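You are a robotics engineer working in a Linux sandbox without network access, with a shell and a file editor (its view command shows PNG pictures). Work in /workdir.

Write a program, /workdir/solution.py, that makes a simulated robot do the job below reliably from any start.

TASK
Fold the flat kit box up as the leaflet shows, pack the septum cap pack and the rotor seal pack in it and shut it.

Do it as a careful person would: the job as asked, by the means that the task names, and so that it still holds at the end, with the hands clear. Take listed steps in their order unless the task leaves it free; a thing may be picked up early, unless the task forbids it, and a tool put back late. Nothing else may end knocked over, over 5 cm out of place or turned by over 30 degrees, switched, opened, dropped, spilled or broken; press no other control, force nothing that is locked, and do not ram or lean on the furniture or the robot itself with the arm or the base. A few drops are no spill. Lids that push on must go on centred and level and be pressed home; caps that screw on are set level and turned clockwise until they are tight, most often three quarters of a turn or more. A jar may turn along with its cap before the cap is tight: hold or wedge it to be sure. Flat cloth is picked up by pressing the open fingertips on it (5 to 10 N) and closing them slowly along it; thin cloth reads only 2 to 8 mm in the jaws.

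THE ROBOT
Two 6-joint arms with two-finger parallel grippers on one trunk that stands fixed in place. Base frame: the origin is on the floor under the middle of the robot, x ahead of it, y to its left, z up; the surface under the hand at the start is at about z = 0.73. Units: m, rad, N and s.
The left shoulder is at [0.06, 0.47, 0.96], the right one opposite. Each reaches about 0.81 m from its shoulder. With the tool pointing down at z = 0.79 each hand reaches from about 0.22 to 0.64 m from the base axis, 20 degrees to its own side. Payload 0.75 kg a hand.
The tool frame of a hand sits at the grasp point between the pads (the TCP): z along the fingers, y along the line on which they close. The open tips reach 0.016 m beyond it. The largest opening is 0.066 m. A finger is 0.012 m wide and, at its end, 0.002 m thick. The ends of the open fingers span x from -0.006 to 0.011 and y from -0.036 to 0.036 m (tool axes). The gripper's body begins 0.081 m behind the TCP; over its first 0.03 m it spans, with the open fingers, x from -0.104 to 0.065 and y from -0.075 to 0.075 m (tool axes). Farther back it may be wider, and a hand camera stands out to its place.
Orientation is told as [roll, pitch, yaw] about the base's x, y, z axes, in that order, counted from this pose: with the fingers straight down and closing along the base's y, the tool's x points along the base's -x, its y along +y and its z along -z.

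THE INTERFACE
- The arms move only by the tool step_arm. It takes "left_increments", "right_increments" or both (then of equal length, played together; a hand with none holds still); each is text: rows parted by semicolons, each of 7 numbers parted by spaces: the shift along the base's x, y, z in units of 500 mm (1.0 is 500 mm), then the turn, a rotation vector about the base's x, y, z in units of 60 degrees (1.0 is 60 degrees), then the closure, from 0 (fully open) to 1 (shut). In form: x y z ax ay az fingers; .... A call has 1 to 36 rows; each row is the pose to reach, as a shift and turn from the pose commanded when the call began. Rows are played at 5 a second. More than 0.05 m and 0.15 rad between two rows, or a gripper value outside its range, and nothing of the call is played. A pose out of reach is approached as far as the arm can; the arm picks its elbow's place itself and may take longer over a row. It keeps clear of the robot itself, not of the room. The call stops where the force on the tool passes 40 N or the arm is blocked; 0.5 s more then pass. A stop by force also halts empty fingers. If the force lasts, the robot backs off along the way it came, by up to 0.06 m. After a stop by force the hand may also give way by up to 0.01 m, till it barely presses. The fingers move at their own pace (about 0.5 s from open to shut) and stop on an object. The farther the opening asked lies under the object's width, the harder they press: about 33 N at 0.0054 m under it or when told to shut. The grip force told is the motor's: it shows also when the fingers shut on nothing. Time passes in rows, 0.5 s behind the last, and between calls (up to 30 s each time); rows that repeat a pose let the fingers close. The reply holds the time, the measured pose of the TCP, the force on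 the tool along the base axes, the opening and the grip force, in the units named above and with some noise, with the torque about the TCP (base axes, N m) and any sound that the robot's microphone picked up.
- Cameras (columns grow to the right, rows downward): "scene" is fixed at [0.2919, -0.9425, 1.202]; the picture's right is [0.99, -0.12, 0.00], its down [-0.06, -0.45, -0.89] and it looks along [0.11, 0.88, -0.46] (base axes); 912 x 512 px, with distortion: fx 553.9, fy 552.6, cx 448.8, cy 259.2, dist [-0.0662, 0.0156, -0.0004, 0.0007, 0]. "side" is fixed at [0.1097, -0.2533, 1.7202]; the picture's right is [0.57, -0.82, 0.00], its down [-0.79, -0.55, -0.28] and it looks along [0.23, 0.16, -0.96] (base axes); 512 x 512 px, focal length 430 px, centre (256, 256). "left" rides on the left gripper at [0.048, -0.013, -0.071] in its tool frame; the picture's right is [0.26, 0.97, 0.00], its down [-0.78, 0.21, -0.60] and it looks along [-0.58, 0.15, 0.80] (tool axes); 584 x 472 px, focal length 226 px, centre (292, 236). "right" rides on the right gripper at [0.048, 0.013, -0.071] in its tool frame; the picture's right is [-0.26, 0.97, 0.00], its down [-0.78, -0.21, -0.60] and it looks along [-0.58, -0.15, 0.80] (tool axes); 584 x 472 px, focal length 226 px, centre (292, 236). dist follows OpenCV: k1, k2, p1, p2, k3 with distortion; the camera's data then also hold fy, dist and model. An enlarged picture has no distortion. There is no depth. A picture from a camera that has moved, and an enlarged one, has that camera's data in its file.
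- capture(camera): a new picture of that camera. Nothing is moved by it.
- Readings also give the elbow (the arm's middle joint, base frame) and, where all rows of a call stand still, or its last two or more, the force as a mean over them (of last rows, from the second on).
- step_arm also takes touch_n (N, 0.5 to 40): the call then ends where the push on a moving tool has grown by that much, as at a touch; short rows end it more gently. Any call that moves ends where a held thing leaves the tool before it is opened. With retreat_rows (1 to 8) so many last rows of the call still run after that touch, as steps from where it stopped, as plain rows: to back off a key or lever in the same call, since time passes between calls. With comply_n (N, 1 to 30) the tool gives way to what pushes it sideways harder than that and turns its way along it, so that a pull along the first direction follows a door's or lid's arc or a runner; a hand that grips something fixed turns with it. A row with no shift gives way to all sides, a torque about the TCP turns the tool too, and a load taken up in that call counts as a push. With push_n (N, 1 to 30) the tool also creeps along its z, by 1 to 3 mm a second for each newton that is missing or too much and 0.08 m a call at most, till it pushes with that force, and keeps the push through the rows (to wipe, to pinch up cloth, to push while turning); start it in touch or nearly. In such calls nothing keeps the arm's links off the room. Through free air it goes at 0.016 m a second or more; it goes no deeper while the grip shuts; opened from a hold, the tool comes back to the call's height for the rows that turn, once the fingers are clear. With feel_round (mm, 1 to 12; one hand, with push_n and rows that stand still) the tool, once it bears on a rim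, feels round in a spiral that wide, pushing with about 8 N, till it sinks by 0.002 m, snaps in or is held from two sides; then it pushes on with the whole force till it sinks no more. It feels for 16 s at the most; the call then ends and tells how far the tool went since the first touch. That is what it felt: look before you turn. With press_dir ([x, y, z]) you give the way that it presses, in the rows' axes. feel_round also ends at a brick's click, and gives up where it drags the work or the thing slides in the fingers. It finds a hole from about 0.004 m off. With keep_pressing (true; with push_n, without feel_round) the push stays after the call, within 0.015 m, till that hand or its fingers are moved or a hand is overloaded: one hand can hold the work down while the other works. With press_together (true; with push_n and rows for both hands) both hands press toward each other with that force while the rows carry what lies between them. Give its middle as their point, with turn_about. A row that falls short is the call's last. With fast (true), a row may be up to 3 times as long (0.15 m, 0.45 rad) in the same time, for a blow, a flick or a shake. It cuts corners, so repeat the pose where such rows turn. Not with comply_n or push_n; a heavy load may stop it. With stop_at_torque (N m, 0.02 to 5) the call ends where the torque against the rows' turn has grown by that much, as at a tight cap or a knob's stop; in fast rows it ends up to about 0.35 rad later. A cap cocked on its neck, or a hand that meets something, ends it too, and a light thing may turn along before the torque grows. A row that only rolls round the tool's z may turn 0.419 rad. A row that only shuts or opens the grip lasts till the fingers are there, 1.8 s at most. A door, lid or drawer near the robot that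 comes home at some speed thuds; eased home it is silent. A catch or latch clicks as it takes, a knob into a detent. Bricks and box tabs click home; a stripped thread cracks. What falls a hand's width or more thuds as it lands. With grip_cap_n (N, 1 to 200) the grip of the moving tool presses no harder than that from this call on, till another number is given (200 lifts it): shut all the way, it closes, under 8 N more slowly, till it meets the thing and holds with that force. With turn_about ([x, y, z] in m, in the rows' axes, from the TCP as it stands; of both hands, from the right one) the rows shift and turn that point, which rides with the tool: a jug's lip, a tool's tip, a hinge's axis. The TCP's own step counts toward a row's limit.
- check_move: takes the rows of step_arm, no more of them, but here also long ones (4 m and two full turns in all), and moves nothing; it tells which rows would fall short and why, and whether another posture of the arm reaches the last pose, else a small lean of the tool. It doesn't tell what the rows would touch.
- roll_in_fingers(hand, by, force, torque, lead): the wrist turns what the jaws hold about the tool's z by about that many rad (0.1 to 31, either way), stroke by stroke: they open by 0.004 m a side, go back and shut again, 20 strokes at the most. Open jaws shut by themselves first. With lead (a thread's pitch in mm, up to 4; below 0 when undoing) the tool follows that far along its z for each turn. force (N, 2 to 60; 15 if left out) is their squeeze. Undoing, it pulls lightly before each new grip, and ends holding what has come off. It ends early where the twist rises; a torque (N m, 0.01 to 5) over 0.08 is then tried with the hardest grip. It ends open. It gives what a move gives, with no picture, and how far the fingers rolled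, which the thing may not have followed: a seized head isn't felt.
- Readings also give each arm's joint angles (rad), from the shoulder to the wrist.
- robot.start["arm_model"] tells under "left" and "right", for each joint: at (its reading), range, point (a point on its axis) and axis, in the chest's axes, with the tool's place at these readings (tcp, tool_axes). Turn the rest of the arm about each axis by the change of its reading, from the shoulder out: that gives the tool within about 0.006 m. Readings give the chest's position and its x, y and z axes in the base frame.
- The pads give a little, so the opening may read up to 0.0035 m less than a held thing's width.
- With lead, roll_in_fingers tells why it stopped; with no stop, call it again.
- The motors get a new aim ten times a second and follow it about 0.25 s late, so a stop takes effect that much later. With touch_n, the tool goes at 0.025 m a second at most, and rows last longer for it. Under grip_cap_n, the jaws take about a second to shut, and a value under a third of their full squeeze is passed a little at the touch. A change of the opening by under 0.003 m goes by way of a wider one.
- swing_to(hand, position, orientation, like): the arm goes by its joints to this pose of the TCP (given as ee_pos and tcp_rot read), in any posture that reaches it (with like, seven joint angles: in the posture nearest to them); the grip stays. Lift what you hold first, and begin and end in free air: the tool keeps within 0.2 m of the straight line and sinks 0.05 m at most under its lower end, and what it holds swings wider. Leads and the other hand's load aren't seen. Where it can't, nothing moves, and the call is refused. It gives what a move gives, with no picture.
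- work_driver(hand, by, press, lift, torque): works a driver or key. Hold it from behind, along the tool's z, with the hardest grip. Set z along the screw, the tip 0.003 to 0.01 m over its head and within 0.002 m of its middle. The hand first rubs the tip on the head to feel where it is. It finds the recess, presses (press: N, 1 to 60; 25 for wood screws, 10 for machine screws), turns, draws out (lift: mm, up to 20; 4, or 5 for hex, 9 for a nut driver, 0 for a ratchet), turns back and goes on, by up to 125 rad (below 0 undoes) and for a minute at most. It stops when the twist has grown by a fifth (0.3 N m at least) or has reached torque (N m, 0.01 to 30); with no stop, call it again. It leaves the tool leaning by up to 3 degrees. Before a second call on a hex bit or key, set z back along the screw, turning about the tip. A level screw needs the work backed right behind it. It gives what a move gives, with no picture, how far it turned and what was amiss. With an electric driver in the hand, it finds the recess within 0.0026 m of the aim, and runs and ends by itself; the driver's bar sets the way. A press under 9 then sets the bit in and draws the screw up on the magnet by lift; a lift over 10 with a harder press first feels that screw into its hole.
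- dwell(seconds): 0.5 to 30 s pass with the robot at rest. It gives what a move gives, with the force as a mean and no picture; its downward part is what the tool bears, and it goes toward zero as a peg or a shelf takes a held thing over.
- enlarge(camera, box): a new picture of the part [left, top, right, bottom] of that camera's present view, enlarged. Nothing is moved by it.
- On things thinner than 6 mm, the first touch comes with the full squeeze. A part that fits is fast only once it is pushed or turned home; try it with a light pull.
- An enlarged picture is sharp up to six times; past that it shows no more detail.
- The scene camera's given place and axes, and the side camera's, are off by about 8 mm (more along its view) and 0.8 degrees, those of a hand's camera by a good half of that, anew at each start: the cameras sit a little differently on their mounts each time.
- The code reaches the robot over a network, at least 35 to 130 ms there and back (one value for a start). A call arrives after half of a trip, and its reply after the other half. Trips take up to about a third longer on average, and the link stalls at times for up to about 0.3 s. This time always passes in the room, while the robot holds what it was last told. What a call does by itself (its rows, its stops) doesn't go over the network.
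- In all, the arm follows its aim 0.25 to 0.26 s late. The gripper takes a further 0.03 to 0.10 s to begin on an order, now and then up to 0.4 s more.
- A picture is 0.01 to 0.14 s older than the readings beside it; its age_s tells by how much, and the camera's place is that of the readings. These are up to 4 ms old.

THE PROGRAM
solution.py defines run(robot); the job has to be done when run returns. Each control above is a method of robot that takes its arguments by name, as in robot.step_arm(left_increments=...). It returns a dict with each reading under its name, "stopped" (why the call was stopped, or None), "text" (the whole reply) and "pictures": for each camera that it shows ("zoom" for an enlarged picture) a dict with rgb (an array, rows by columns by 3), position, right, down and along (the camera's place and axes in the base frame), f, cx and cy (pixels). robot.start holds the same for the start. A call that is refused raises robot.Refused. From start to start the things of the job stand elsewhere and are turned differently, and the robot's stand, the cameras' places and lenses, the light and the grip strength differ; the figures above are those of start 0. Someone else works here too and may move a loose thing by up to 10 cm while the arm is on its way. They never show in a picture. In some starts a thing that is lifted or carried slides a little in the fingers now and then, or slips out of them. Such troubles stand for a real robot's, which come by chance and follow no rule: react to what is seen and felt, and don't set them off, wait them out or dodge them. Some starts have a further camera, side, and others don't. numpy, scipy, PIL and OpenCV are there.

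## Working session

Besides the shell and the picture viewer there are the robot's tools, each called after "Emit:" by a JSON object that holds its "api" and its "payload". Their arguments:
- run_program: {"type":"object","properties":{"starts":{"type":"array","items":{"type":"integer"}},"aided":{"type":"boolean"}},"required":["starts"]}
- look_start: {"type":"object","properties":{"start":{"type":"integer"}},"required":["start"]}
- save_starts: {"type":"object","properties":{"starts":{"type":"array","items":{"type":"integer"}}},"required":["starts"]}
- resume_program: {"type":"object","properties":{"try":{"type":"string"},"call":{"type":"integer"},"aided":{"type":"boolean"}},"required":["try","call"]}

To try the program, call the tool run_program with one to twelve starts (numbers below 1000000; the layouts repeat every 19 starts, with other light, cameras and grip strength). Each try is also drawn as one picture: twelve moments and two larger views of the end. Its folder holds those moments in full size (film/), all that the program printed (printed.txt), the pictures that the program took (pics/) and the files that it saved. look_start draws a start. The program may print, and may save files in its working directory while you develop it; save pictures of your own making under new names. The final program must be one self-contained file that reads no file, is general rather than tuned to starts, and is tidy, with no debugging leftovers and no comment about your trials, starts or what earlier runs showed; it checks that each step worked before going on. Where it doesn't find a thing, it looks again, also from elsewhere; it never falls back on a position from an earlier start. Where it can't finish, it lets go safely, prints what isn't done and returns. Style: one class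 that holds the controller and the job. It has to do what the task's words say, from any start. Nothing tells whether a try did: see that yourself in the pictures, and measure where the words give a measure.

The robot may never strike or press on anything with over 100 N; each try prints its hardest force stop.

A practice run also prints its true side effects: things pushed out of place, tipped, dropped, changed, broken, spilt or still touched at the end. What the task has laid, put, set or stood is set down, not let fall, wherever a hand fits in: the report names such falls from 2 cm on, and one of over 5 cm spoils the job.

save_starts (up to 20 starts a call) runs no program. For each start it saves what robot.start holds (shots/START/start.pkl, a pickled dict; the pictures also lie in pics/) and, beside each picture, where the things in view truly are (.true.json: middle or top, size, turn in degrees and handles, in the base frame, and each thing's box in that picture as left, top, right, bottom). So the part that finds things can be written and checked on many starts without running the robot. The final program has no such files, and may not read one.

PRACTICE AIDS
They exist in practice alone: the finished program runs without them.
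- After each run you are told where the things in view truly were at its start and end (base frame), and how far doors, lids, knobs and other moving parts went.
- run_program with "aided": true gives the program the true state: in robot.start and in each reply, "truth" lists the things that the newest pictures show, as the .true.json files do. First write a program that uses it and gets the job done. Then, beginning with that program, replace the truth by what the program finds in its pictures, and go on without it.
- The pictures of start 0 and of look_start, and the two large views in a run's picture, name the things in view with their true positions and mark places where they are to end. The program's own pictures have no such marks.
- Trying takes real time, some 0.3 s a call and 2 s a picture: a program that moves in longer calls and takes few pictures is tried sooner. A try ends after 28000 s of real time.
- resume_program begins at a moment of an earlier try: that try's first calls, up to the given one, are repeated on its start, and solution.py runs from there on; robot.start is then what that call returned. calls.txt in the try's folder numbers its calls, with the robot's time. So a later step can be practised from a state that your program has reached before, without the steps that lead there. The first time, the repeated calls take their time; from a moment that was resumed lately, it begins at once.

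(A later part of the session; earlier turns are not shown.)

```bash
cd /workdir && cat dev/box.py dev/lib.py dev/showlook.py dev/logs.py
```

```text
from lib import *
from scipy import ndimage
TH=3.0
def sym(h): return h+[(-x,y) for x,y in h[::-1]]
# name: parent, hinge point, outward direction, outline (mm, flat)
PAN={'base':(None,None,None,sym([(81.5,-71.7),(81.5,71.6)]))}
PAN['front']=('base',(0,71.6),(0,1),sym([(81.5,71.6),(83,78),(83,119.8)]))
PAN['top']=('front',(0,119.8),(0,1),sym([(78.5,119.8),(78.5,126.3)]))
PAN['inner']=('top',(0,126.3),(0,1),sym([(78.5,126.3),(76,173),(63,173),(60.5,176),(29,176),(27,173)]))
PAN['back']=('base',(0,-71.7),(0,-1),sym([(81,-119.5),(81,-71.7)]))
PAN['lid']=('back',(0,-119.5),(0,-1),sym([(77,-252.4),(77,-119.5)]))
PAN['flap']=('lid',(0,-252.4),(0,-1),sym([(60,-291),(71.5,-252.4)]))
for n,s in(('+',1),('-',-1)):
    m=lambda P:[(s*x,y) for x,y in P][::s]
    PAN['side'+n]=('base',(s*81.5,0),(s,0),m([(81.5,-68.2),(129.3,-68.2),(129.3,68.2),(81.5,68.2)]))
    PAN['fear'+n]=('side'+n,(0,68.2),(0,1),m([(84.5,68.2),(127.5,68.2),(127.5,108.5),(118,128),(84.5,128)]))
    PAN['bear'+n]=('side'+n,(0,-68.2),(0,-1),m([(84.5,-123),(117.5,-123),(127.5,-103),(127.5,-68.2),(84.5,-68.2)]))
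    PAN['wing'+n]=('lid',(s*76.7,0),(s,0),m([(76.7,-245),(116,-230),(116,-169),(108,-153),(100,-141.5),(91,-132),(83,-126.5),(76.7,-126)]))
TRUE={'front':'front wall','top':'wall top','inner':'inner wall','back':'back wall','lid':'lid','flap':'lid flap'}
for n,w in(('+','left'),('-','right')): TRUE.update({'side'+n:w+' side','fear'+n:w+' front ear','bear'+n:w+' back ear','wing'+n:w+' lid wing'})
def frames(ang):
    T={'base':np.eye(4)}
    for n,(par,p,d,_) in PAN.items():
        if par is None: continue
        M=np.eye(4); R=rv(np.array([d[1],-d[0],0])*np.radians(ang.get(n,0))); o=np.array([*p,TH/2]); M[:3,:3]=R; M[:3,3]=o-R@o; T[n]=T[par]@M
    return T
def truepose(T):
    A=[];Bv=[]
    for n,c in {'flat kit box':(0,0),'back wall':(0,-95.8),'front wall':(0,95.8),'inner wall':(0,150.3),'lid':(0,-186.4),'lid flap':(0,-272.3),'left side':(105.5,0),'right side':(-105.5,0),'left back ear':(105.5,-95.1),'right back ear':(-105.5,-95.1),'left front ear':(105.5,97.5),'right front ear':(-105.5,97.5),'left lid wing':(95,-189.3),'right lid wing':(-95,-189.3)}.items():
        if n in T: A.append(complex(*c)/1000); Bv.append(complex(*T[n]['centre'][:2]))
    A=np.array(A);Bv=np.array(Bv); r=np.sum((Bv-Bv.mean())*np.conj(A-A.mean())); r/=abs(r); o=Bv.mean()-r*A.mean()
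    return np.array([o.real,o.imag,np.angle(r)])
def outline(step=4):
    from matplotlib_free import inside
def inside(poly,P):
    x,y=P[...,0],P[...,1]; c=np.zeros(x.shape,bool)
    for (a,b),(e,f) in zip(poly,poly[1:]+poly[:1]):
        if b!=f: c^=((b>y)!=(f>y))&(x<(e-a)*(y-b)/(f-b)+a)
    return c
def flat_samples(step=4):
    P=[];N=[];ID=[]
    polys=[(n,v[3]) for n,v in PAN.items()]+[('slot',[(26,63),(26,68),(63,68),(63,63)]),('slot',[(-63,63),(-63,68),(-26,68),(-26,63)])]
    for n,poly in polys:
        for k,(a,b) in enumerate(zip(poly,poly[1:]+poly[:1])):
            a=np.array(a,float);b=np.array(b,float);L=np.linalg.norm(b-a);d=(b-a)/L;m=max(1,int(L/step))
            for t in (np.arange(m)+.5)/m:
                p=a+(b-a)*t; nn=np.array([d[1],-d[0]])
                if n=='slot' or not any(inside(v[3],p+nn*1.) for v in PAN.values()): P.append([*p,TH]);N.append([*nn,0]);ID.append((n,k))
    return np.array(P),np.array(N),ID
def classes(rgb):
    f=cv2.GaussianBlur(rgb.astype('f'),(0,0),.7)+4; R,G,Bl=f[...,0],f[...,1],f[...,2]
    a=np.log(R/G); b=np.log(G/Bl); sg=lambda x:1/(1+np.exp(-np.clip(x,-20,20)))
    green=sg((-a-.05)/.02)*sg((b-.08)/.03)*sg((G-30)/5)
    card=sg((a+.03)/.02)*sg((b-.1)/.03)*sg((R-95)/10)*sg((.55-a)/.03)
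    return card,green,f
def moved(pic,x):
    E=rv(x[3:6]); q=dict(pic); q['position']=pic['position']+x[:3]
    for k in('right','down','along'): q[k]=E@pic[k]
    return q
def samp(im,uv): return cv2.remap(im,(uv[...,0]-.5).astype('f'),(uv[...,1]-.5).astype('f'),cv2.INTER_LINEAR,borderMode=cv2.BORDER_CONSTANT,borderValue=0)
FP,FN,FID=flat_samples()
def fitcam(pic,pose,sp=.012,sr=.07):
    card,green,f=classes(pic['rgb']); Rb=Z(pose[2]); o=np.array([pose[0],pose[1],.73])
    P=o+FP@Rb.T/1000; N=FN@Rb.T; x=np.zeros(6); H,W=card.shape; lum=f[...,0]
    prior=np.array([1/sp]*3+[1/sr]*3)
    for Wd in [45,35,25,18,12,8,5,4,3,3]:
        c=moved(pic,x); dep=(P-c['position'])@c['along']; u=proj(c,P)
        T=np.cross(N,[0,0,1]); t=proj(c,P+T*1e-3)-u; n=np.stack([t[:,1],-t[:,0]],1); n/=np.linalg.norm(n,axis=1)[:,None]
        n*=np.sign(np.sum(n*(proj(c,P+N*1e-3)-u),1))[:,None]
        ok=(dep>.03)&(u[:,0]>3)&(u[:,0]<W-3)&(u[:,1]>3)&(u[:,1]<H-3)
        ts=np.arange(-Wd-14,Wd+14.1,.5); uv=u[:,None]+n[:,None]*ts[None,:,None]
        C=samp(card,uv); G=samp(green,uv); L=samp(lum,uv)
        box=lambda A,a,b:ndimage.uniform_filter1d(A,b-a,axis=1)[:,np.clip(np.arange(len(ts))+(a+b)//2,0,len(ts)-1)]
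        gn=np.maximum.reduce([box(G,k,k+4) for k in(2,6,10,14,18)])
        sc=box(C,-8,-2)*(1-box(C,2,5))*gn*np.clip((box(L,-3,-1)-box(L,1,3))/(box(L,-3,-1)+10)*4,0,1)
        gr=(np.roll(L,1,1)-np.roll(L,-1,1)); sc=sc*np.clip(gr,0,None)**.5*np.exp(-.5*(ts/Wd/1.2)**2)*(np.abs(ts)<=Wd)
        k=sc.argmax(1); i=np.arange(len(k)); ok&=sc[i,k]>1
        m=u+n*ts[k][:,None]
        for it in range(3):
            res=lambda x:np.sum((proj(moved(pic,x),P[ok])-m[ok])*n[ok],1)
            r=res(x); J=np.stack([(res(x+d*1e-5)-r)/1e-5 for d in np.eye(6)],1); s=max(.6,Wd/5)
            w=1/(1+(r/s)**2)/s**2/4
            A=J.T@(J*w[:,None])+np.diag(prior**2); x=x-np.linalg.solve(A,J.T@(w*r)+prior**2*x)
    return x,A,dict(u=proj(moved(pic,x),P),ok=ok,r=r,n=n,dep=dep)
import numpy as np, pickle, cv2, json
from scipy.spatial.transform import Rotation as Rot
R0=np.diag([-1.,1.,-1.])
def rv(v): return Rot.from_rotvec(np.asarray(v,float)).as_matrix()
def vr(R): return Rot.from_matrix(R).as_rotvec()
def rz(d): return rv([0,0,np.radians(d)])
def rx(d): return rv([np.radians(d),0,0])
def ry(d): return rv([0,np.radians(d),0])
def unit(v): v=np.asarray(v,float); return v/np.linalg.norm(v)
def tool(z,y):
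    z=unit(z); y=np.asarray(y,float); y=unit(y-z*(y@z)); return np.column_stack([np.cross(y,z),y,z])
def rpy2R(a): return Rot.from_euler('xyz',a).as_matrix()@R0
def R2rpy(R): return Rot.from_matrix(R@R0).as_euler('xyz')
np.set_printoptions(precision=4,suppress=True,linewidth=200)
class Abort(Exception): pass
class Bot:
    strict=True
    def __init__(s,robot):
        s.rb=robot; s.r=robot.start; s.hist=[]; s.seen=set(); s.logf=open('log.txt','a'); s.n=0
        s.cmd={h:s.pose(h) for h in('left','right')}
        s.g={h:(1. if s.r[h+'_gripper_width']<0.005 else 1-s.r[h+'_gripper_width']/0.066) for h in s.cmd}
        s.g={h:float(np.clip(v,0,1)) for h,v in s.g.items()}
        s.T={}; s.upd(s.r)
    def log(s,*a): print(*a,file=s.logf,flush=True)
    def upd(s,r):
        for t in r.get('truth',[]) or []: s.T[t['name'].replace('flat kit box ','')]=t
    def pose(s,h): return np.array(s.r[h+'_ee_pos']),rpy2R(s.r[h+'_tcp_rot'])
    def F(s,h): return np.array(s.r[h+'_contact_force'])
    def q(s,h): return np.array(s.r[h+'_joint angles'])
    def angles(s):
        return ' '.join(f"{''.join(w[0] for w in n.split())}={t['now']:.0f}" for n,t in sorted(s.T.items()) if 'now' in t)+f" box={s.T['flat kit box']['centre']},{s.T['flat kit box']['yaw']},{s.T['flat kit box']['tilt']}"
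    def play(s,left=None,right=None,**o):
        P={h:v for h,v in(('left',left),('right',right)) if v}
        n=max(map(len,P.values()))
        P={h:list(v)+[v[-1]]*(n-len(v)) for h,v in P.items()}
        Q={h:[] for h in P}
        for i in range(n):
            A={h:(Q[h][-1][:2] if i else s.cmd[h]) for h in P}
            m=int(max(max(np.linalg.norm(P[h][i][0]-A[h][0])/.047,np.linalg.norm(vr(P[h][i][1]@A[h][1].T))/.143) for h in P))+1
            for h in P:
                p,R,g=P[h][i]; d=vr(R@A[h][1].T); Q[h]+=[(A[h][0]+(p-A[h][0])*k/m,rv(d*k/m)@A[h][1],g) for k in range(1,m+1)]
        P=Q; n=max(map(len,P.values()))
        for a in range(0,n,36):
            kw={}
            for h,v in P.items():
                p0,Q0=s.cmd[h]
                kw[h+'_increments']=';'.join(' '.join(f'{x:.5f}' for x in[*((p-p0)/.5),*(vr(R@Q0.T)/(np.pi/3)),g]) for p,R,g in v[a:a+36])
            s.r=s.rb.step_arm(**kw,**o); s.upd(s.r); s.n+=1
            for h,v in P.items():
                p,R,g=v[a:a+36][-1]; s.g[h]=g
                s.cmd[h]=s.pose(h) if s.r['stopped'] else (p,R)
            s.hist.append(dict(r={k:v for k,v in s.r.items() if k!='pictures'},cmd=dict(s.cmd)))
            tx=' | '.join(l for l in s.r['text'].split('\n') if l and not l.startswith(('time_s','left_','right_','chest','left joints','right joints','stops so far')))
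            if tx and not s.r['stopped']: s.log('  TEXT',s.n,tx[:400])
            s.hist[-1].update(n=s.n,rows={h:v[a:a+36] for h,v in P.items()},opt=o); s.save()
            if s.strict and (tx or s.r['stopped']) and 'held thing' not in tx: s.log('ABORT',s.n,s.r['stopped']); raise Abort
            if s.r['stopped']: s.log('  stopped:',s.n,s.r['stopped'][8:70]); break
        return s.r
    def line(s,h,p=None,R=None,g=None,v=0.15,w=0.6,start=None):
        p0,Q0=start or s.cmd[h]
        p=p0 if p is None else np.asarray(p,float); R=Q0 if R is None else R; g=s.g[h] if g is None else g
        d=vr(R@Q0.T); n=int(max(1,np.ceil(np.linalg.norm(p-p0)/(v*.2)),np.ceil(np.linalg.norm(d)/(w*.2))))
        return [(p0+(p-p0)*k/n,rv(d*k/n)@Q0,g) for k in range(1,n+1)]
    def go(s,h,p=None,R=None,g=None,v=0.15,w=0.6,hold=0,**o):
        L=s.line(h,p,R,g,v,w); return s.play(**{h:L+[L[-1]]*hold},**o)
    def by(s,h,d,**o): return s.go(h,s.cmd[h][0]+np.asarray(d,float),**o)
    def fine(s,h,p,R,n=3,tol=0.001,**o):
        p=np.asarray(p,float); s.go(h,p,R,**o)
        for i in range(n):
            pm,Rm=s.pose(h); e=p-pm; E=R@Rm.T
            if np.linalg.norm(e)<tol and np.linalg.norm(vr(E))<0.015: break
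            s.go(h,s.cmd[h][0]+e,E@s.cmd[h][1])
    def cap(s,c):
        r=s.rb.capture(camera=c); s.upd(r); s.n+=1; return r['pictures'][c]
    def zoom(s,c,box):
        r=s.rb.enlarge(camera=c,box=[float(b) for b in box]); s.upd(r); s.n+=1; return r['pictures']['zoom']
    def look(s,c,P,half):
        pic=s.rb.start['pictures'].get(c) if s.rb.start.get('pictures') else None
        if pic is None:
            if not hasattr(s,'_'+c): setattr(s,'_'+c,s.cap(c))
            pic=getattr(s,'_'+c)
        u=proj(pic,P); d=(np.asarray(P)-pic['position'])@pic['along']; r=half*pic['f']/d
        H,W=pic['rgb'].shape[:2]
        return s.zoom(c,[max(0,u[0]-r),max(0,u[1]-r),min(W,u[0]+r),min(H,u[1]+r)])
    def save(s): pickle.dump(s.hist,open('hist.pkl','wb'))
def proj(pic,P):
    P=np.asarray(P,float)-pic['position']; d=P@pic['along']
    x,y=P@pic['right']/d,P@pic['down']/d
    if pic.get('dist') is not None:
        k1,k2,p1,p2,k3=pic['dist']; r=x*x+y*y; m=1+k1*r+k2*r*r+k3*r**3
        x,y=x*m+2*p1*x*y+p2*(r+2*x*x),y*m+p1*(r+2*y*y)+2*p2*x*y
    return np.stack([pic['cx']+pic['f']*x,pic['cy']+pic.get('fy',pic['f'])*y],-1)
def loadpic(png):
    J={k:(np.array(v) if isinstance(v,list) else v) for k,v in json.load(open(png.replace('.png','.json'))).items()}
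    J['rgb']=cv2.imread(png)[...,::-1].copy(); return J
class Frame:
    def __init__(s,b):
        t=b.T['flat kit box']; s.o=np.array([*t['centre'][:2],0.73]); s.R=rz(t['yaw']-180)
    def p(s,x,y,z): return s.o+s.R@np.array([x,y,z])/1000
    def d(s,*v): return s.R@np.array(v,float)
    def inv(s,p): return s.R.T@(p-s.o)*1000
    def tool(s,z,y): return s.R@tool(z,y)
TIP=np.array([0.0025,0,0.016])
def tcp(tip,R): return tip-R@TIP
def tip(b,h): p,R=b.pose(h); return p+R@TIP
def sind(a): return np.sin(np.radians(a))
def cosd(a): return np.cos(np.radians(a))
SH={'left':np.array([0.06,0.47,0.96]),'right':np.array([0.06,-0.47,0.96])}
SG={'left':-1,'right':1}
LU,LF,LW,OFF=np.hypot(.3,.06),0.3,0.1997,np.arctan2(.06,.3)
QLO=np.array([-3.054,-1.815,0.035,-3.054,-1.8326,-3.054]);QHI=np.array([3.054,1.2217,3.1067,3.054,2.199,3.054])
def Z(a): c,s=np.cos(a),np.sin(a); return np.array([[c,-s,0],[s,c,0],[0,0,1]])
def Y(a): c,s=np.cos(a),np.sin(a); return np.array([[c,0,s],[0,1,0],[-s,0,c]])
def q6(q): return np.delete(np.asarray(q,float),2) if len(q)==7 else np.asarray(q,float)
def fk(h,q,full=False):
    q=q6(q); g=SG[h]; A=Z(g*q[0]); e=SH[h]+A@Y(q[1]+OFF)@[0,0,LU]; Bm=A@Y(q[1]+q[2]); w=e+Bm@[0,0,LF]
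    R=Bm@Z(g*q[3])@Y(q[4])@Z(g*q[5])
    return (w+R[:,2]*LW,R,e,w) if full else (w+R[:,2]*LW,R)
def ik(h,p,R,near=None):
    g=SG[h]; w=p-R[:,2]*LW-SH[h]; r=np.hypot(*w[:2]); D=np.linalg.norm(w)
    c=(D*D-LU*LU-LF*LF)/(2*LU*LF)
    if abs(c)>1: return None
    bend=np.arccos(c); up=np.arctan2(r,w[2])-np.arctan2(LF*np.sin(bend),LU+LF*c)
    q1=np.arctan2(w[1],w[0]); q2=up-OFF; q3=bend+OFF
    M=(Z(q1)@Y(q2+q3)).T@R
    q5=np.arccos(np.clip(M[2,2],-1,1)); q4=np.arctan2(M[1,2],M[0,2]); q7=np.arctan2(M[2,1],-M[2,0])
    return np.array([g*q1,q2,q3,g*q4,q5,g*q7])
def margin(h,p,R):
    q=ik(h,p,R)
    return -1 if q is None else min((q-QLO).min(),(QHI-q).min())
def jac(h,q,off=np.zeros(3)):
    p,R=fk(h,q); p=p+R@off; J=np.zeros((6,6)); q=q6(q)
    for i in range(6):
        d=np.zeros(6); d[i]=1e-5; p2,R2=fk(h,q+d); J[:3,i]=(p2+R2@off-p)/1e-5; J[3:,i]=vr(R2@R.T)/1e-5
    return J
K=np.array([43,265,227,10.4,37,10.4])
def with_force(h,p,R,F):
    q=ik(h,p,R); return fk(h,q+(jac(h,q,TIP)[:3].T@np.asarray(F,float))/K)
# showlook.py RUNDIR:N ... -> tmp/a.png (pictures of recorded looks, one row a look)
import sys,pickle,cv2,numpy as np,glob
rows=[]
for a in sys.argv[1:]:
    d,n=a.split(':'); fs=sorted(glob.glob(f'/workdir/runs/{d}/looks/*.pkl')); f=min(fs,key=lambda f:abs(int(f[-8:-4])-int(n))); L=pickle.load(open(f,'rb'))
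    ims=[cv2.imdecode(p['rgb'],1)[...,::-1] for p in L['pics'].values()]
    rows.append(np.hstack([cv2.resize(i,(i.shape[1]*400//i.shape[0],400),interpolation=cv2.INTER_AREA) for i in ims])); print(f,L['tag'],[i.shape for i in ims])
W=max(r.shape[1] for r in rows); cv2.imwrite('/workdir/tmp/a.png',np.vstack([np.pad(r,((0,0),(0,W-r.shape[1]),(0,0))) for r in rows]))
# compact view of a run's logs: one line a step
import sys,glob,re
for d in sorted(glob.glob(f'/workdir/runs/{sys.argv[1]}_start*')):
    out=[]; tag=None
    for l in open(d+'/log.txt'):
        l=l.strip(); m=re.match(r'(\d+) t=(\d+) (.*?): (.*?) ?\[(.*)\]',l)
        if m:
            if m[3]!=tag: tag=m[3]; out.append(f'\n {m[1]}/{m[2]}s {tag[:16]}:')
            out.append(' '+(m[4] or '.')+(' |' if m[4] else ''))
        elif not l.startswith(('right 8','left 8')): out.append(' <'+re.sub(r'\s+',' ',l)[:70]+'>')
    print('==',d.split('/')[-1],''.join(out))
```

```bash
cd /workdir && python dev/logs.py 060 | cut -c1-260 | head -150; du -sh runs; df -h /workdir | tail -1; nproc
```

```text
== 060_start1 
 41/83s survey: .
 51/101s move the septum : .
 61/122s move the rotor s: .
 74/141s far side up: . fs=12 | . fs=84 ffe=-37 fbe=-37 | fs=92 ffe=-42 fbe=-42 |
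 136/228s near side up: . fs=90 ns=18 | ns=84 nfe=-37 nbe=-37 | ns=90 nfe=-38 nbe=-38 |
 181/293s far back ear in: . fbe=91 |
 208/357s near back ear in: ns=86 nbe=92 |
 222/390s far front ear in: ffe=92 |
 235/422s near front ear i: nfe=91 |
 247/445s front: in=6 | top=6 in=33 | front=44 in=28 | <TEXT 279 heard: click, click> front=89 top=89 in=90 ffe=90 ns=89 nfe=90 |
 299/539s far wing up: . fw=14 | fw=95 |
 334/603s flap up: . flap=18 | flap=65 |
 371/670s near wing up: . nw=18 | nw=93 |
 406/726s raise the back w: top=91 back=9 lid=22 nw=90 | <FAIL row 15 (right hand): 40 N ( raise_back/sweep_lid> in=89 back=-0 lid=29 | <FAIL out of reach raise_back/bring_box/lead_box/leaning> . <FAIL out of reach raise_back/bring_box/lead_box/leaning> . <FAI
== 060_start10 
 41/77s survey: .
 52/107s move the septum : .
 64/124s far side up: . fs=16 | fs=83 ffe=-37 fbe=-37 | . fs=92 ffe=-42 fbe=-42 |
 124/214s near side up: . ns=18 | ns=84 nfe=-37 nbe=-37 | . ns=91 nfe=-40 nbe=-40 |
 183/298s far back ear in: . fs=87 fbe=88 | <FAIL row 13 (right hand): 40 N ( fold_ear/flatten_ear>
 217/372s near back ear in: ns=88 nbe=62 | ns=86 nbe=92 |
 241/421s far front ear in: ffe=92 |
 254/453s near front ear i: ns=88 nfe=92 |
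 266/476s front: in=7 | fs=90 | top=2 in=39 | front=44 top=1 in=32 | <TEXT 314 heard: click, click> front=89 top=91 in=88 ffe=90 ns=90 nfe=90 |
 334/594s far wing up: . fw=16 | fw=95 |
 369/653s flap up: . flap=18 | flap=75 |
 406/720s near wing up: . nw=18 | . nw=94 |
 453/792s raise the back w: back=10 lid=23 nw=90 | <FAIL row 16 (right hand): 40 N ( raise_back/sweep_lid> back=-0 lid=31 | <FAIL out of reach raise_back/bring_box/lead_box/leaning> . <FAIL out of reach raise_back/bring_box/lead_box/leaning> . <FAIL out of rea
== 060_start14 
 41/80s survey: .
 52/107s move the septum : .
 62/126s move the rotor s: .
 74/147s far side up: . fs=16 | . fs=84 ffe=-37 fbe=-37 | . fs=92 ffe=-42 fbe=-42 |
 147/261s near side up: . . ns=18 | ns=86 nfe=-39 nbe=-39 | ns=92 nfe=-41 nbe=-41 |
 202/345s far back ear in: fs=90 | fbe=90 | <TEXT 223 stopped in row 18 (right hand): the held thing left the tool;>
 229/412s near back ear in: ns=86 nbe=88 |
 243/444s far front ear in: fs=85 ffe=91 |
 256/478s near front ear i: nfe=92 | <FAIL row 11 (left hand): 40 N (t fold_front/crease>
 275/512s front: in=6 fs=88 | top=4 in=32 | front=44 in=29 | <TEXT 309 heard: click, click> front=89 top=90 in=90 ns=89 nfe=90 |
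 330/617s far wing up: . . fw=13 | fw=96 |
 376/702s flap up: flap=18 | flap=70 |
 402/751s near wing up: . nw=19 | nw=95 |
 437/810s raise the back w: back=8 lid=24 nw=89 | back=36 lid=26 |
 459/862s pack the septum : .
 471/892s pack the rotor s: .
 488/933s shut the lid: top=91 in=88 back=63 lid=32 flap=78 | back=51 lid=49 | <NOT DONE shut the lid>
== 060_start18 
 41/78s survey: .
 49/94s move the septum : . .
 70/146s move the rotor s: .
 84/166s far side up: . fs=16 | fs=84 ffe=-38 fbe=-38 | . fs=92 ffe=-42 fbe=-42 |
 145/260s near side up: . ns=18 | ns=85 nfe=-38 nbe=-38 | ns=91 nfe=-40 nbe=-40 |
 191/328s far back ear in: fs=90 | fs=87 fbe=86 | <FAIL row 14 (right hand): 40 N ( fold_ear/flatten_ear>
 225/403s near back ear in: ns=88 nbe=67 | ns=86 nbe=91 |
 249/453s far front ear in: fs=86 ffe=91 |
 260/469s near front ear i: fs=90 | ns=89 nfe=93 |
 287/531s front: in=7 | top=2 in=36 | front=45 in=31 | <TEXT 319 heard: click, click> front=89 top=89 in=90 nfe=90 |
 340/628s far wing up: . . fw=17 | fw=96 |
 386/712s flap up: flap=18 | flap=68 |
 412/760s near wing up: . nw=17 | . nw=94 |
 459/835s raise the back w: back=8 lid=24 nw=90 | back=37 lid=26 fbe=90 |
 481/887s pack the septum : .
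 493/918s pack the rotor s: .
 510/957s shut the lid: back=87 lid=93 flap=87 | <ALL DONE>
== 060_start3 
 41/77s survey: .
 52/106s move the septum : .
 64/125s far side up: . fs=2 | fs=17 | fs=84 ffe=-37 fbe=-37 | . fs=92 ffe=-42 fbe=-42 |
 136/235s near side up: fs=90 | ns=2 | ns=18 | ns=85 nfe=-38 nbe=-38 | ns=92 nfe=-42 nbe=-42 |
 193/318s far back ear in: . fs=86 fbe=92 | <TEXT 214 stopped in row 15 (right hand): the held thing left the tool;>
 220/384s near back ear in: ns=88 nbe=88 |
 234/415s far front ear in: ffe=92 |
 247/448s near front ear i: nfe=93 | <FAIL row 11 (left hand): 40 N (t fold_front/crease>
 266/481s front: in=8 fs=88 | top=3 in=32 | front=44 in=29 | . <TEXT 314 heard: click, click> front=89 top=88 in=91 fs=90 ffe=90 nfe=90 |
 335/604s far wing up: . fw=17 | fw=93 |
 369/669s flap up: flap=18 | flap=69 |
 395/717s near wing up: . nw=18 | . nw=94 |
 442/791s raise the back w: back=7 lid=24 nw=90 | top=90 back=34 lid=26 ns=89 |
 462/840s pack the septum : . . . . . . . <NOT DONE pack the septum cap pack>
== 060_start6 
 41/76s survey: .
 51/99s move the septum : .
 60/112s move the rotor s: . <FAIL row 2 (left hand): 41 N (th <lambda>/put_aside/carry> . . . <FAIL row 2 (left hand): 40 N (th fold_side/bring_box/slide_box/drag>
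 112/208s far side up: . . <FAIL row 5 (right hand): 40 N (t fold_side/crease> . fs=17 | fs=83 ffe=-37 fbe=-37 | fs=92 ffe=-42 fbe=-42 |
 184/312s near side up: . ns=18 | ns=85 nfe=-38 nbe=-38 | ns=91 nfe=-41 nbe=-41 |
 230/377s far back ear in: fs=89 | fbe=93 |
 257/441s near back ear in: ns=87 nbe=91 | <FAIL row 4 (right hand): 50 N (t fold_ear/twist_ear/travel>
 273/464s far front ear in: . ffe=91 |
 300/527s near front ear i: nfe=92 |
 312/551s front: in=6 | top=5 in=37 | front=44 top=4 in=30 | <TEXT 345 heard: click, click> front=89 top=89 in=90 ffe=90 ns=89 nfe=90 |
 364/646s far wing up: . fw=17 | fw=95 |
 399/711s flap up: flap=18 | flap=70 |
 424/757s near wing up: . <FAIL row 5 (right hand): 40 N (t fold_on_lid/crease> . nw=17 | nw=95 |
 475/836s raise the back w: back=6 lid=24 nw=90 | back=39 lid=27 |
 496/885s pack the septum : .
 506/904s pack the rotor s: .
 523/943s shut the lid: back=87 lid=93 flap=87 | <ALL DONE>
3.0G	runs
/dev/vda        252G  4.5G   77G   6% /
2
```

```bash
cd /workdir && python dev/showlook.py 060_start18:99 060_start18:191 060_start18:300 060_start18:481
```

```text
/workdir/runs/060_start18/looks/0095.pkl far side up [(472, 584, 3), (472, 584, 3), (514, 912, 3)]
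/workdir/runs/060_start18/looks/0191.pkl far back ear in [(472, 584, 3), (472, 584, 3), (514, 912, 3)]
/workdir/runs/060_start18/looks/0298.pkl front [(472, 584, 3), (472, 584, 3), (514, 912, 3)]
/workdir/runs/060_start18/looks/0481.pkl pack the septum cap pack [(472, 584, 3), (472, 584, 3), (514, 912, 3)]
```

View /workdir/tmp/a.png

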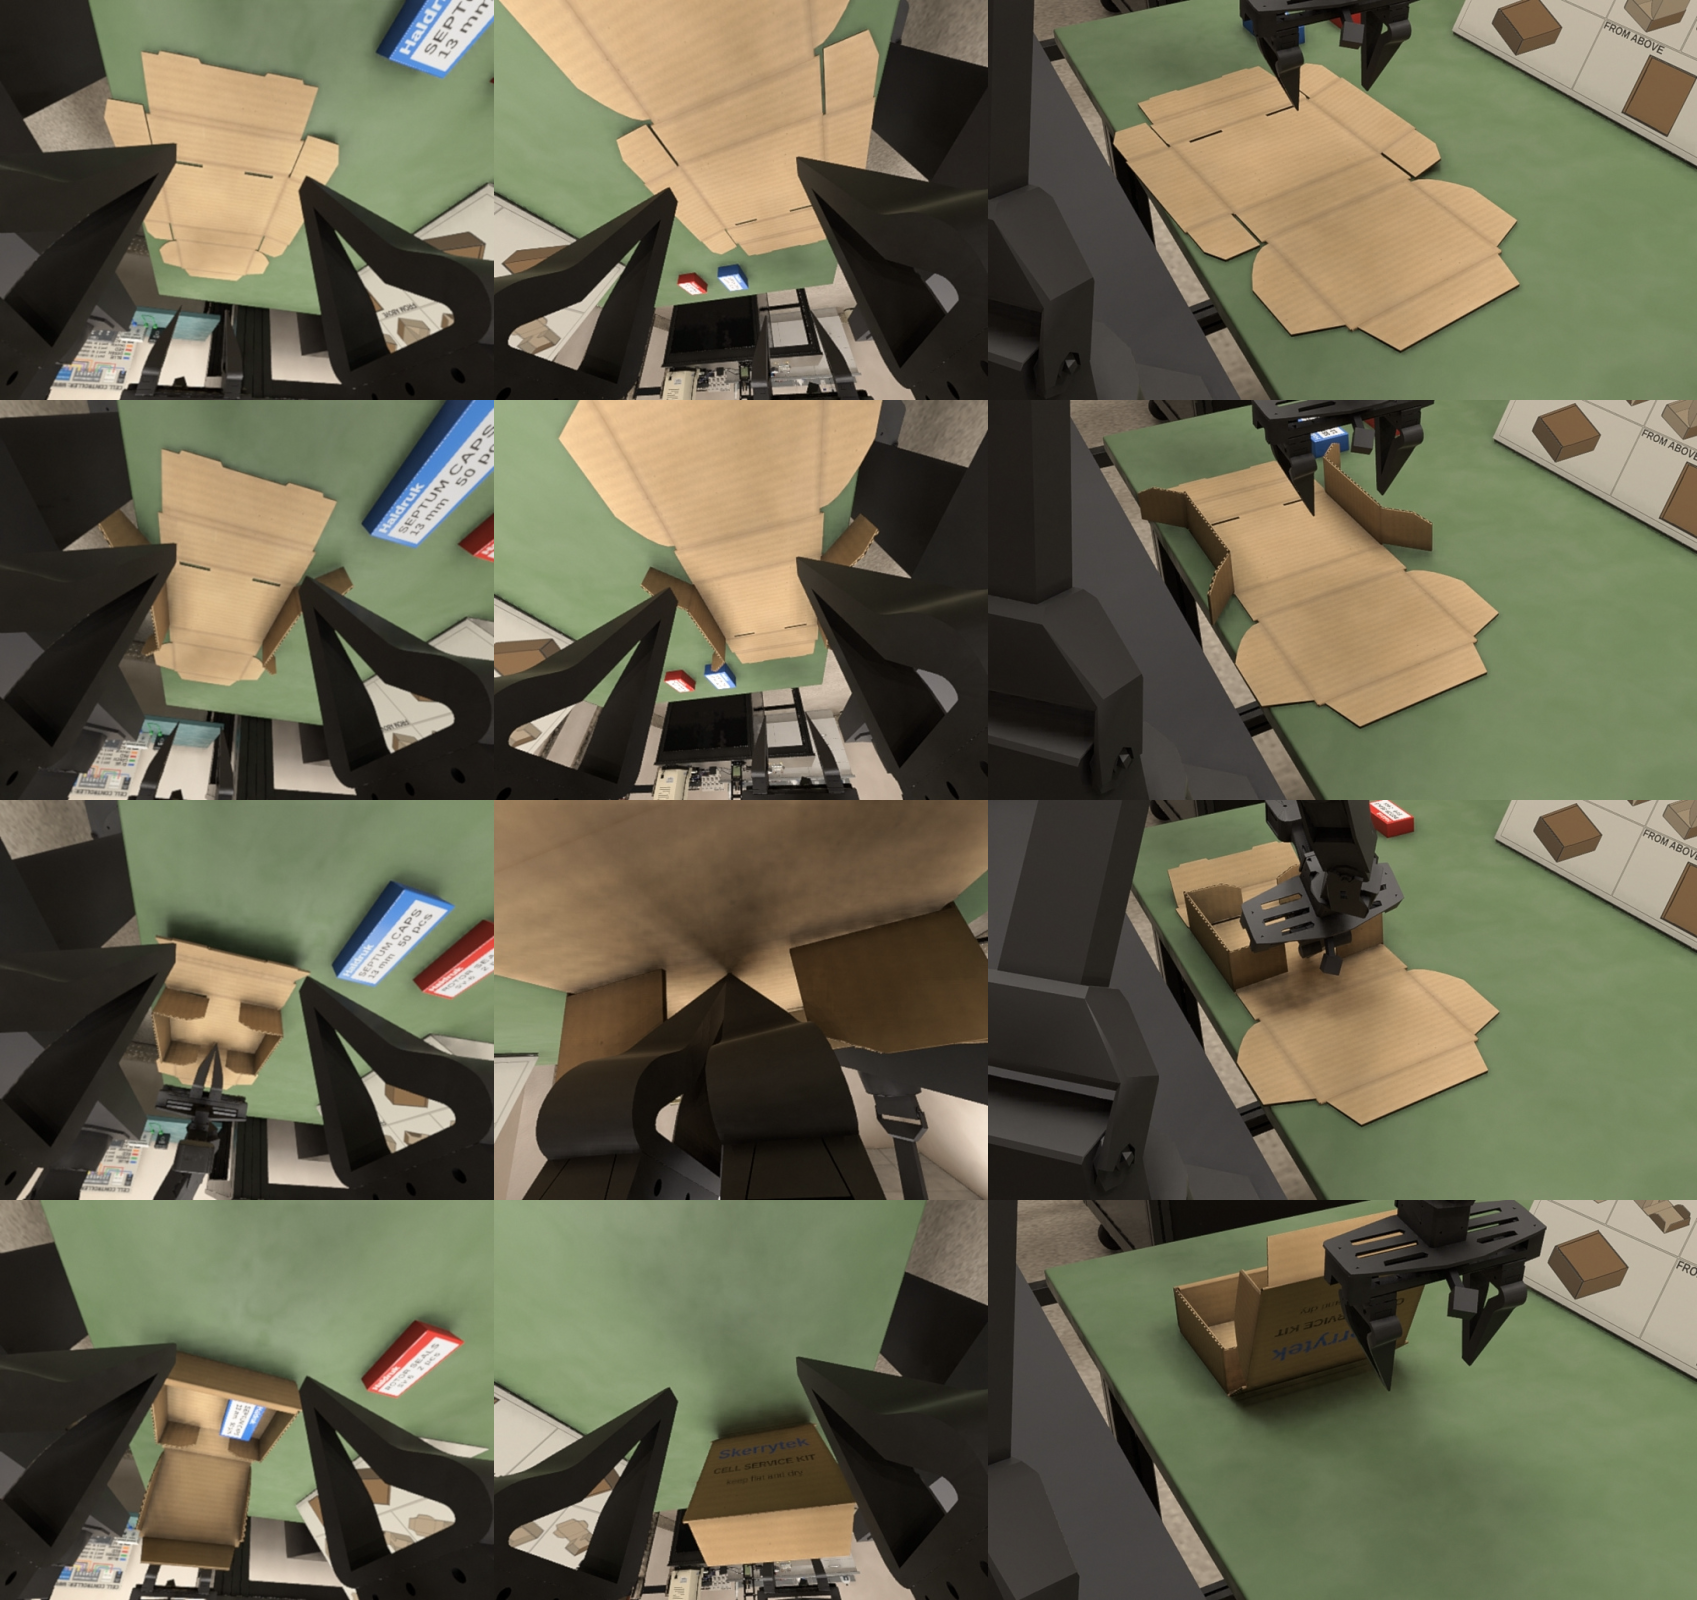

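```bash
cd /workdir && python dev/showlook.py 060_start6:330 059_start8:250 059_start12:430 060_start14:488 && ls runs | grep -E "05[2-9]|060" | tr '\n' ' '; ls runs/05[2-9]*/looks/*.pkl runs/060*/looks/*.pkl | wc -l
```

```text
/workdir/runs/060_start6/looks/0333.pkl front [(472, 584, 3), (472, 584, 3), (514, 912, 3)]
/workdir/runs/059_start8/looks/0254.pkl near front ear in [(472, 584, 3), (472, 584, 3), (514, 912, 3)]
/workdir/runs/059_start12/looks/0364.pkl front [(472, 584, 3), (472, 584, 3), (514, 912, 3)]
/workdir/runs/060_start14/looks/0488.pkl shut the lid [(472, 584, 3), (472, 584, 3), (514, 912, 3)]
052_start1 052_start11 052_start13 052_start14 052_start15 052_start8 053_start1 053_start10 053_start12 053_start2 053_start3 053_start5 053_start6 054_start1 054_start13 054_start3 054_start5 054_start6 055_start1 055_start10 055_start17 055_start18 055_start3 055_start5 056_start1 056_start10 056_start17 056_start3 056_start5 057_start14 057_start2 057_start6 057_start9 058_start11 058_start15 058_start4 058_start7 059_start0 059_start12 059_start13 059_start16 059_start8 060_start1 060_start10 060_start14 060_start18 060_start3 060_start6 1869
```

View /workdir/tmp/a.png

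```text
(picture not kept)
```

```bash
cd /workdir && python - <<'E'
import cv2,numpy as np,glob
ims=[cv2.resize(cv2.imread(glob.glob(f'shots/{i}/pics/*scene.png')[0]),(456,256),interpolation=cv2.INTER_AREA) for i in range(19)]
ims.append(ims[0]*0)
cv2.imwrite('tmp/b.png',np.vstack([np.hstack(ims[r*4:r*4+4]) for r in range(5)]))
E
ls shots/0 shots/0/pics
```

```text
shots/0:
pics
start.pkl

shots/0/pics:
000_left.json
000_left.png
000_left.true.json
000_right.json
000_right.png
000_right.true.json
000_scene.json
000_scene.png
000_scene.true.json
000_side.json
000_side.png
000_side.true.json
```

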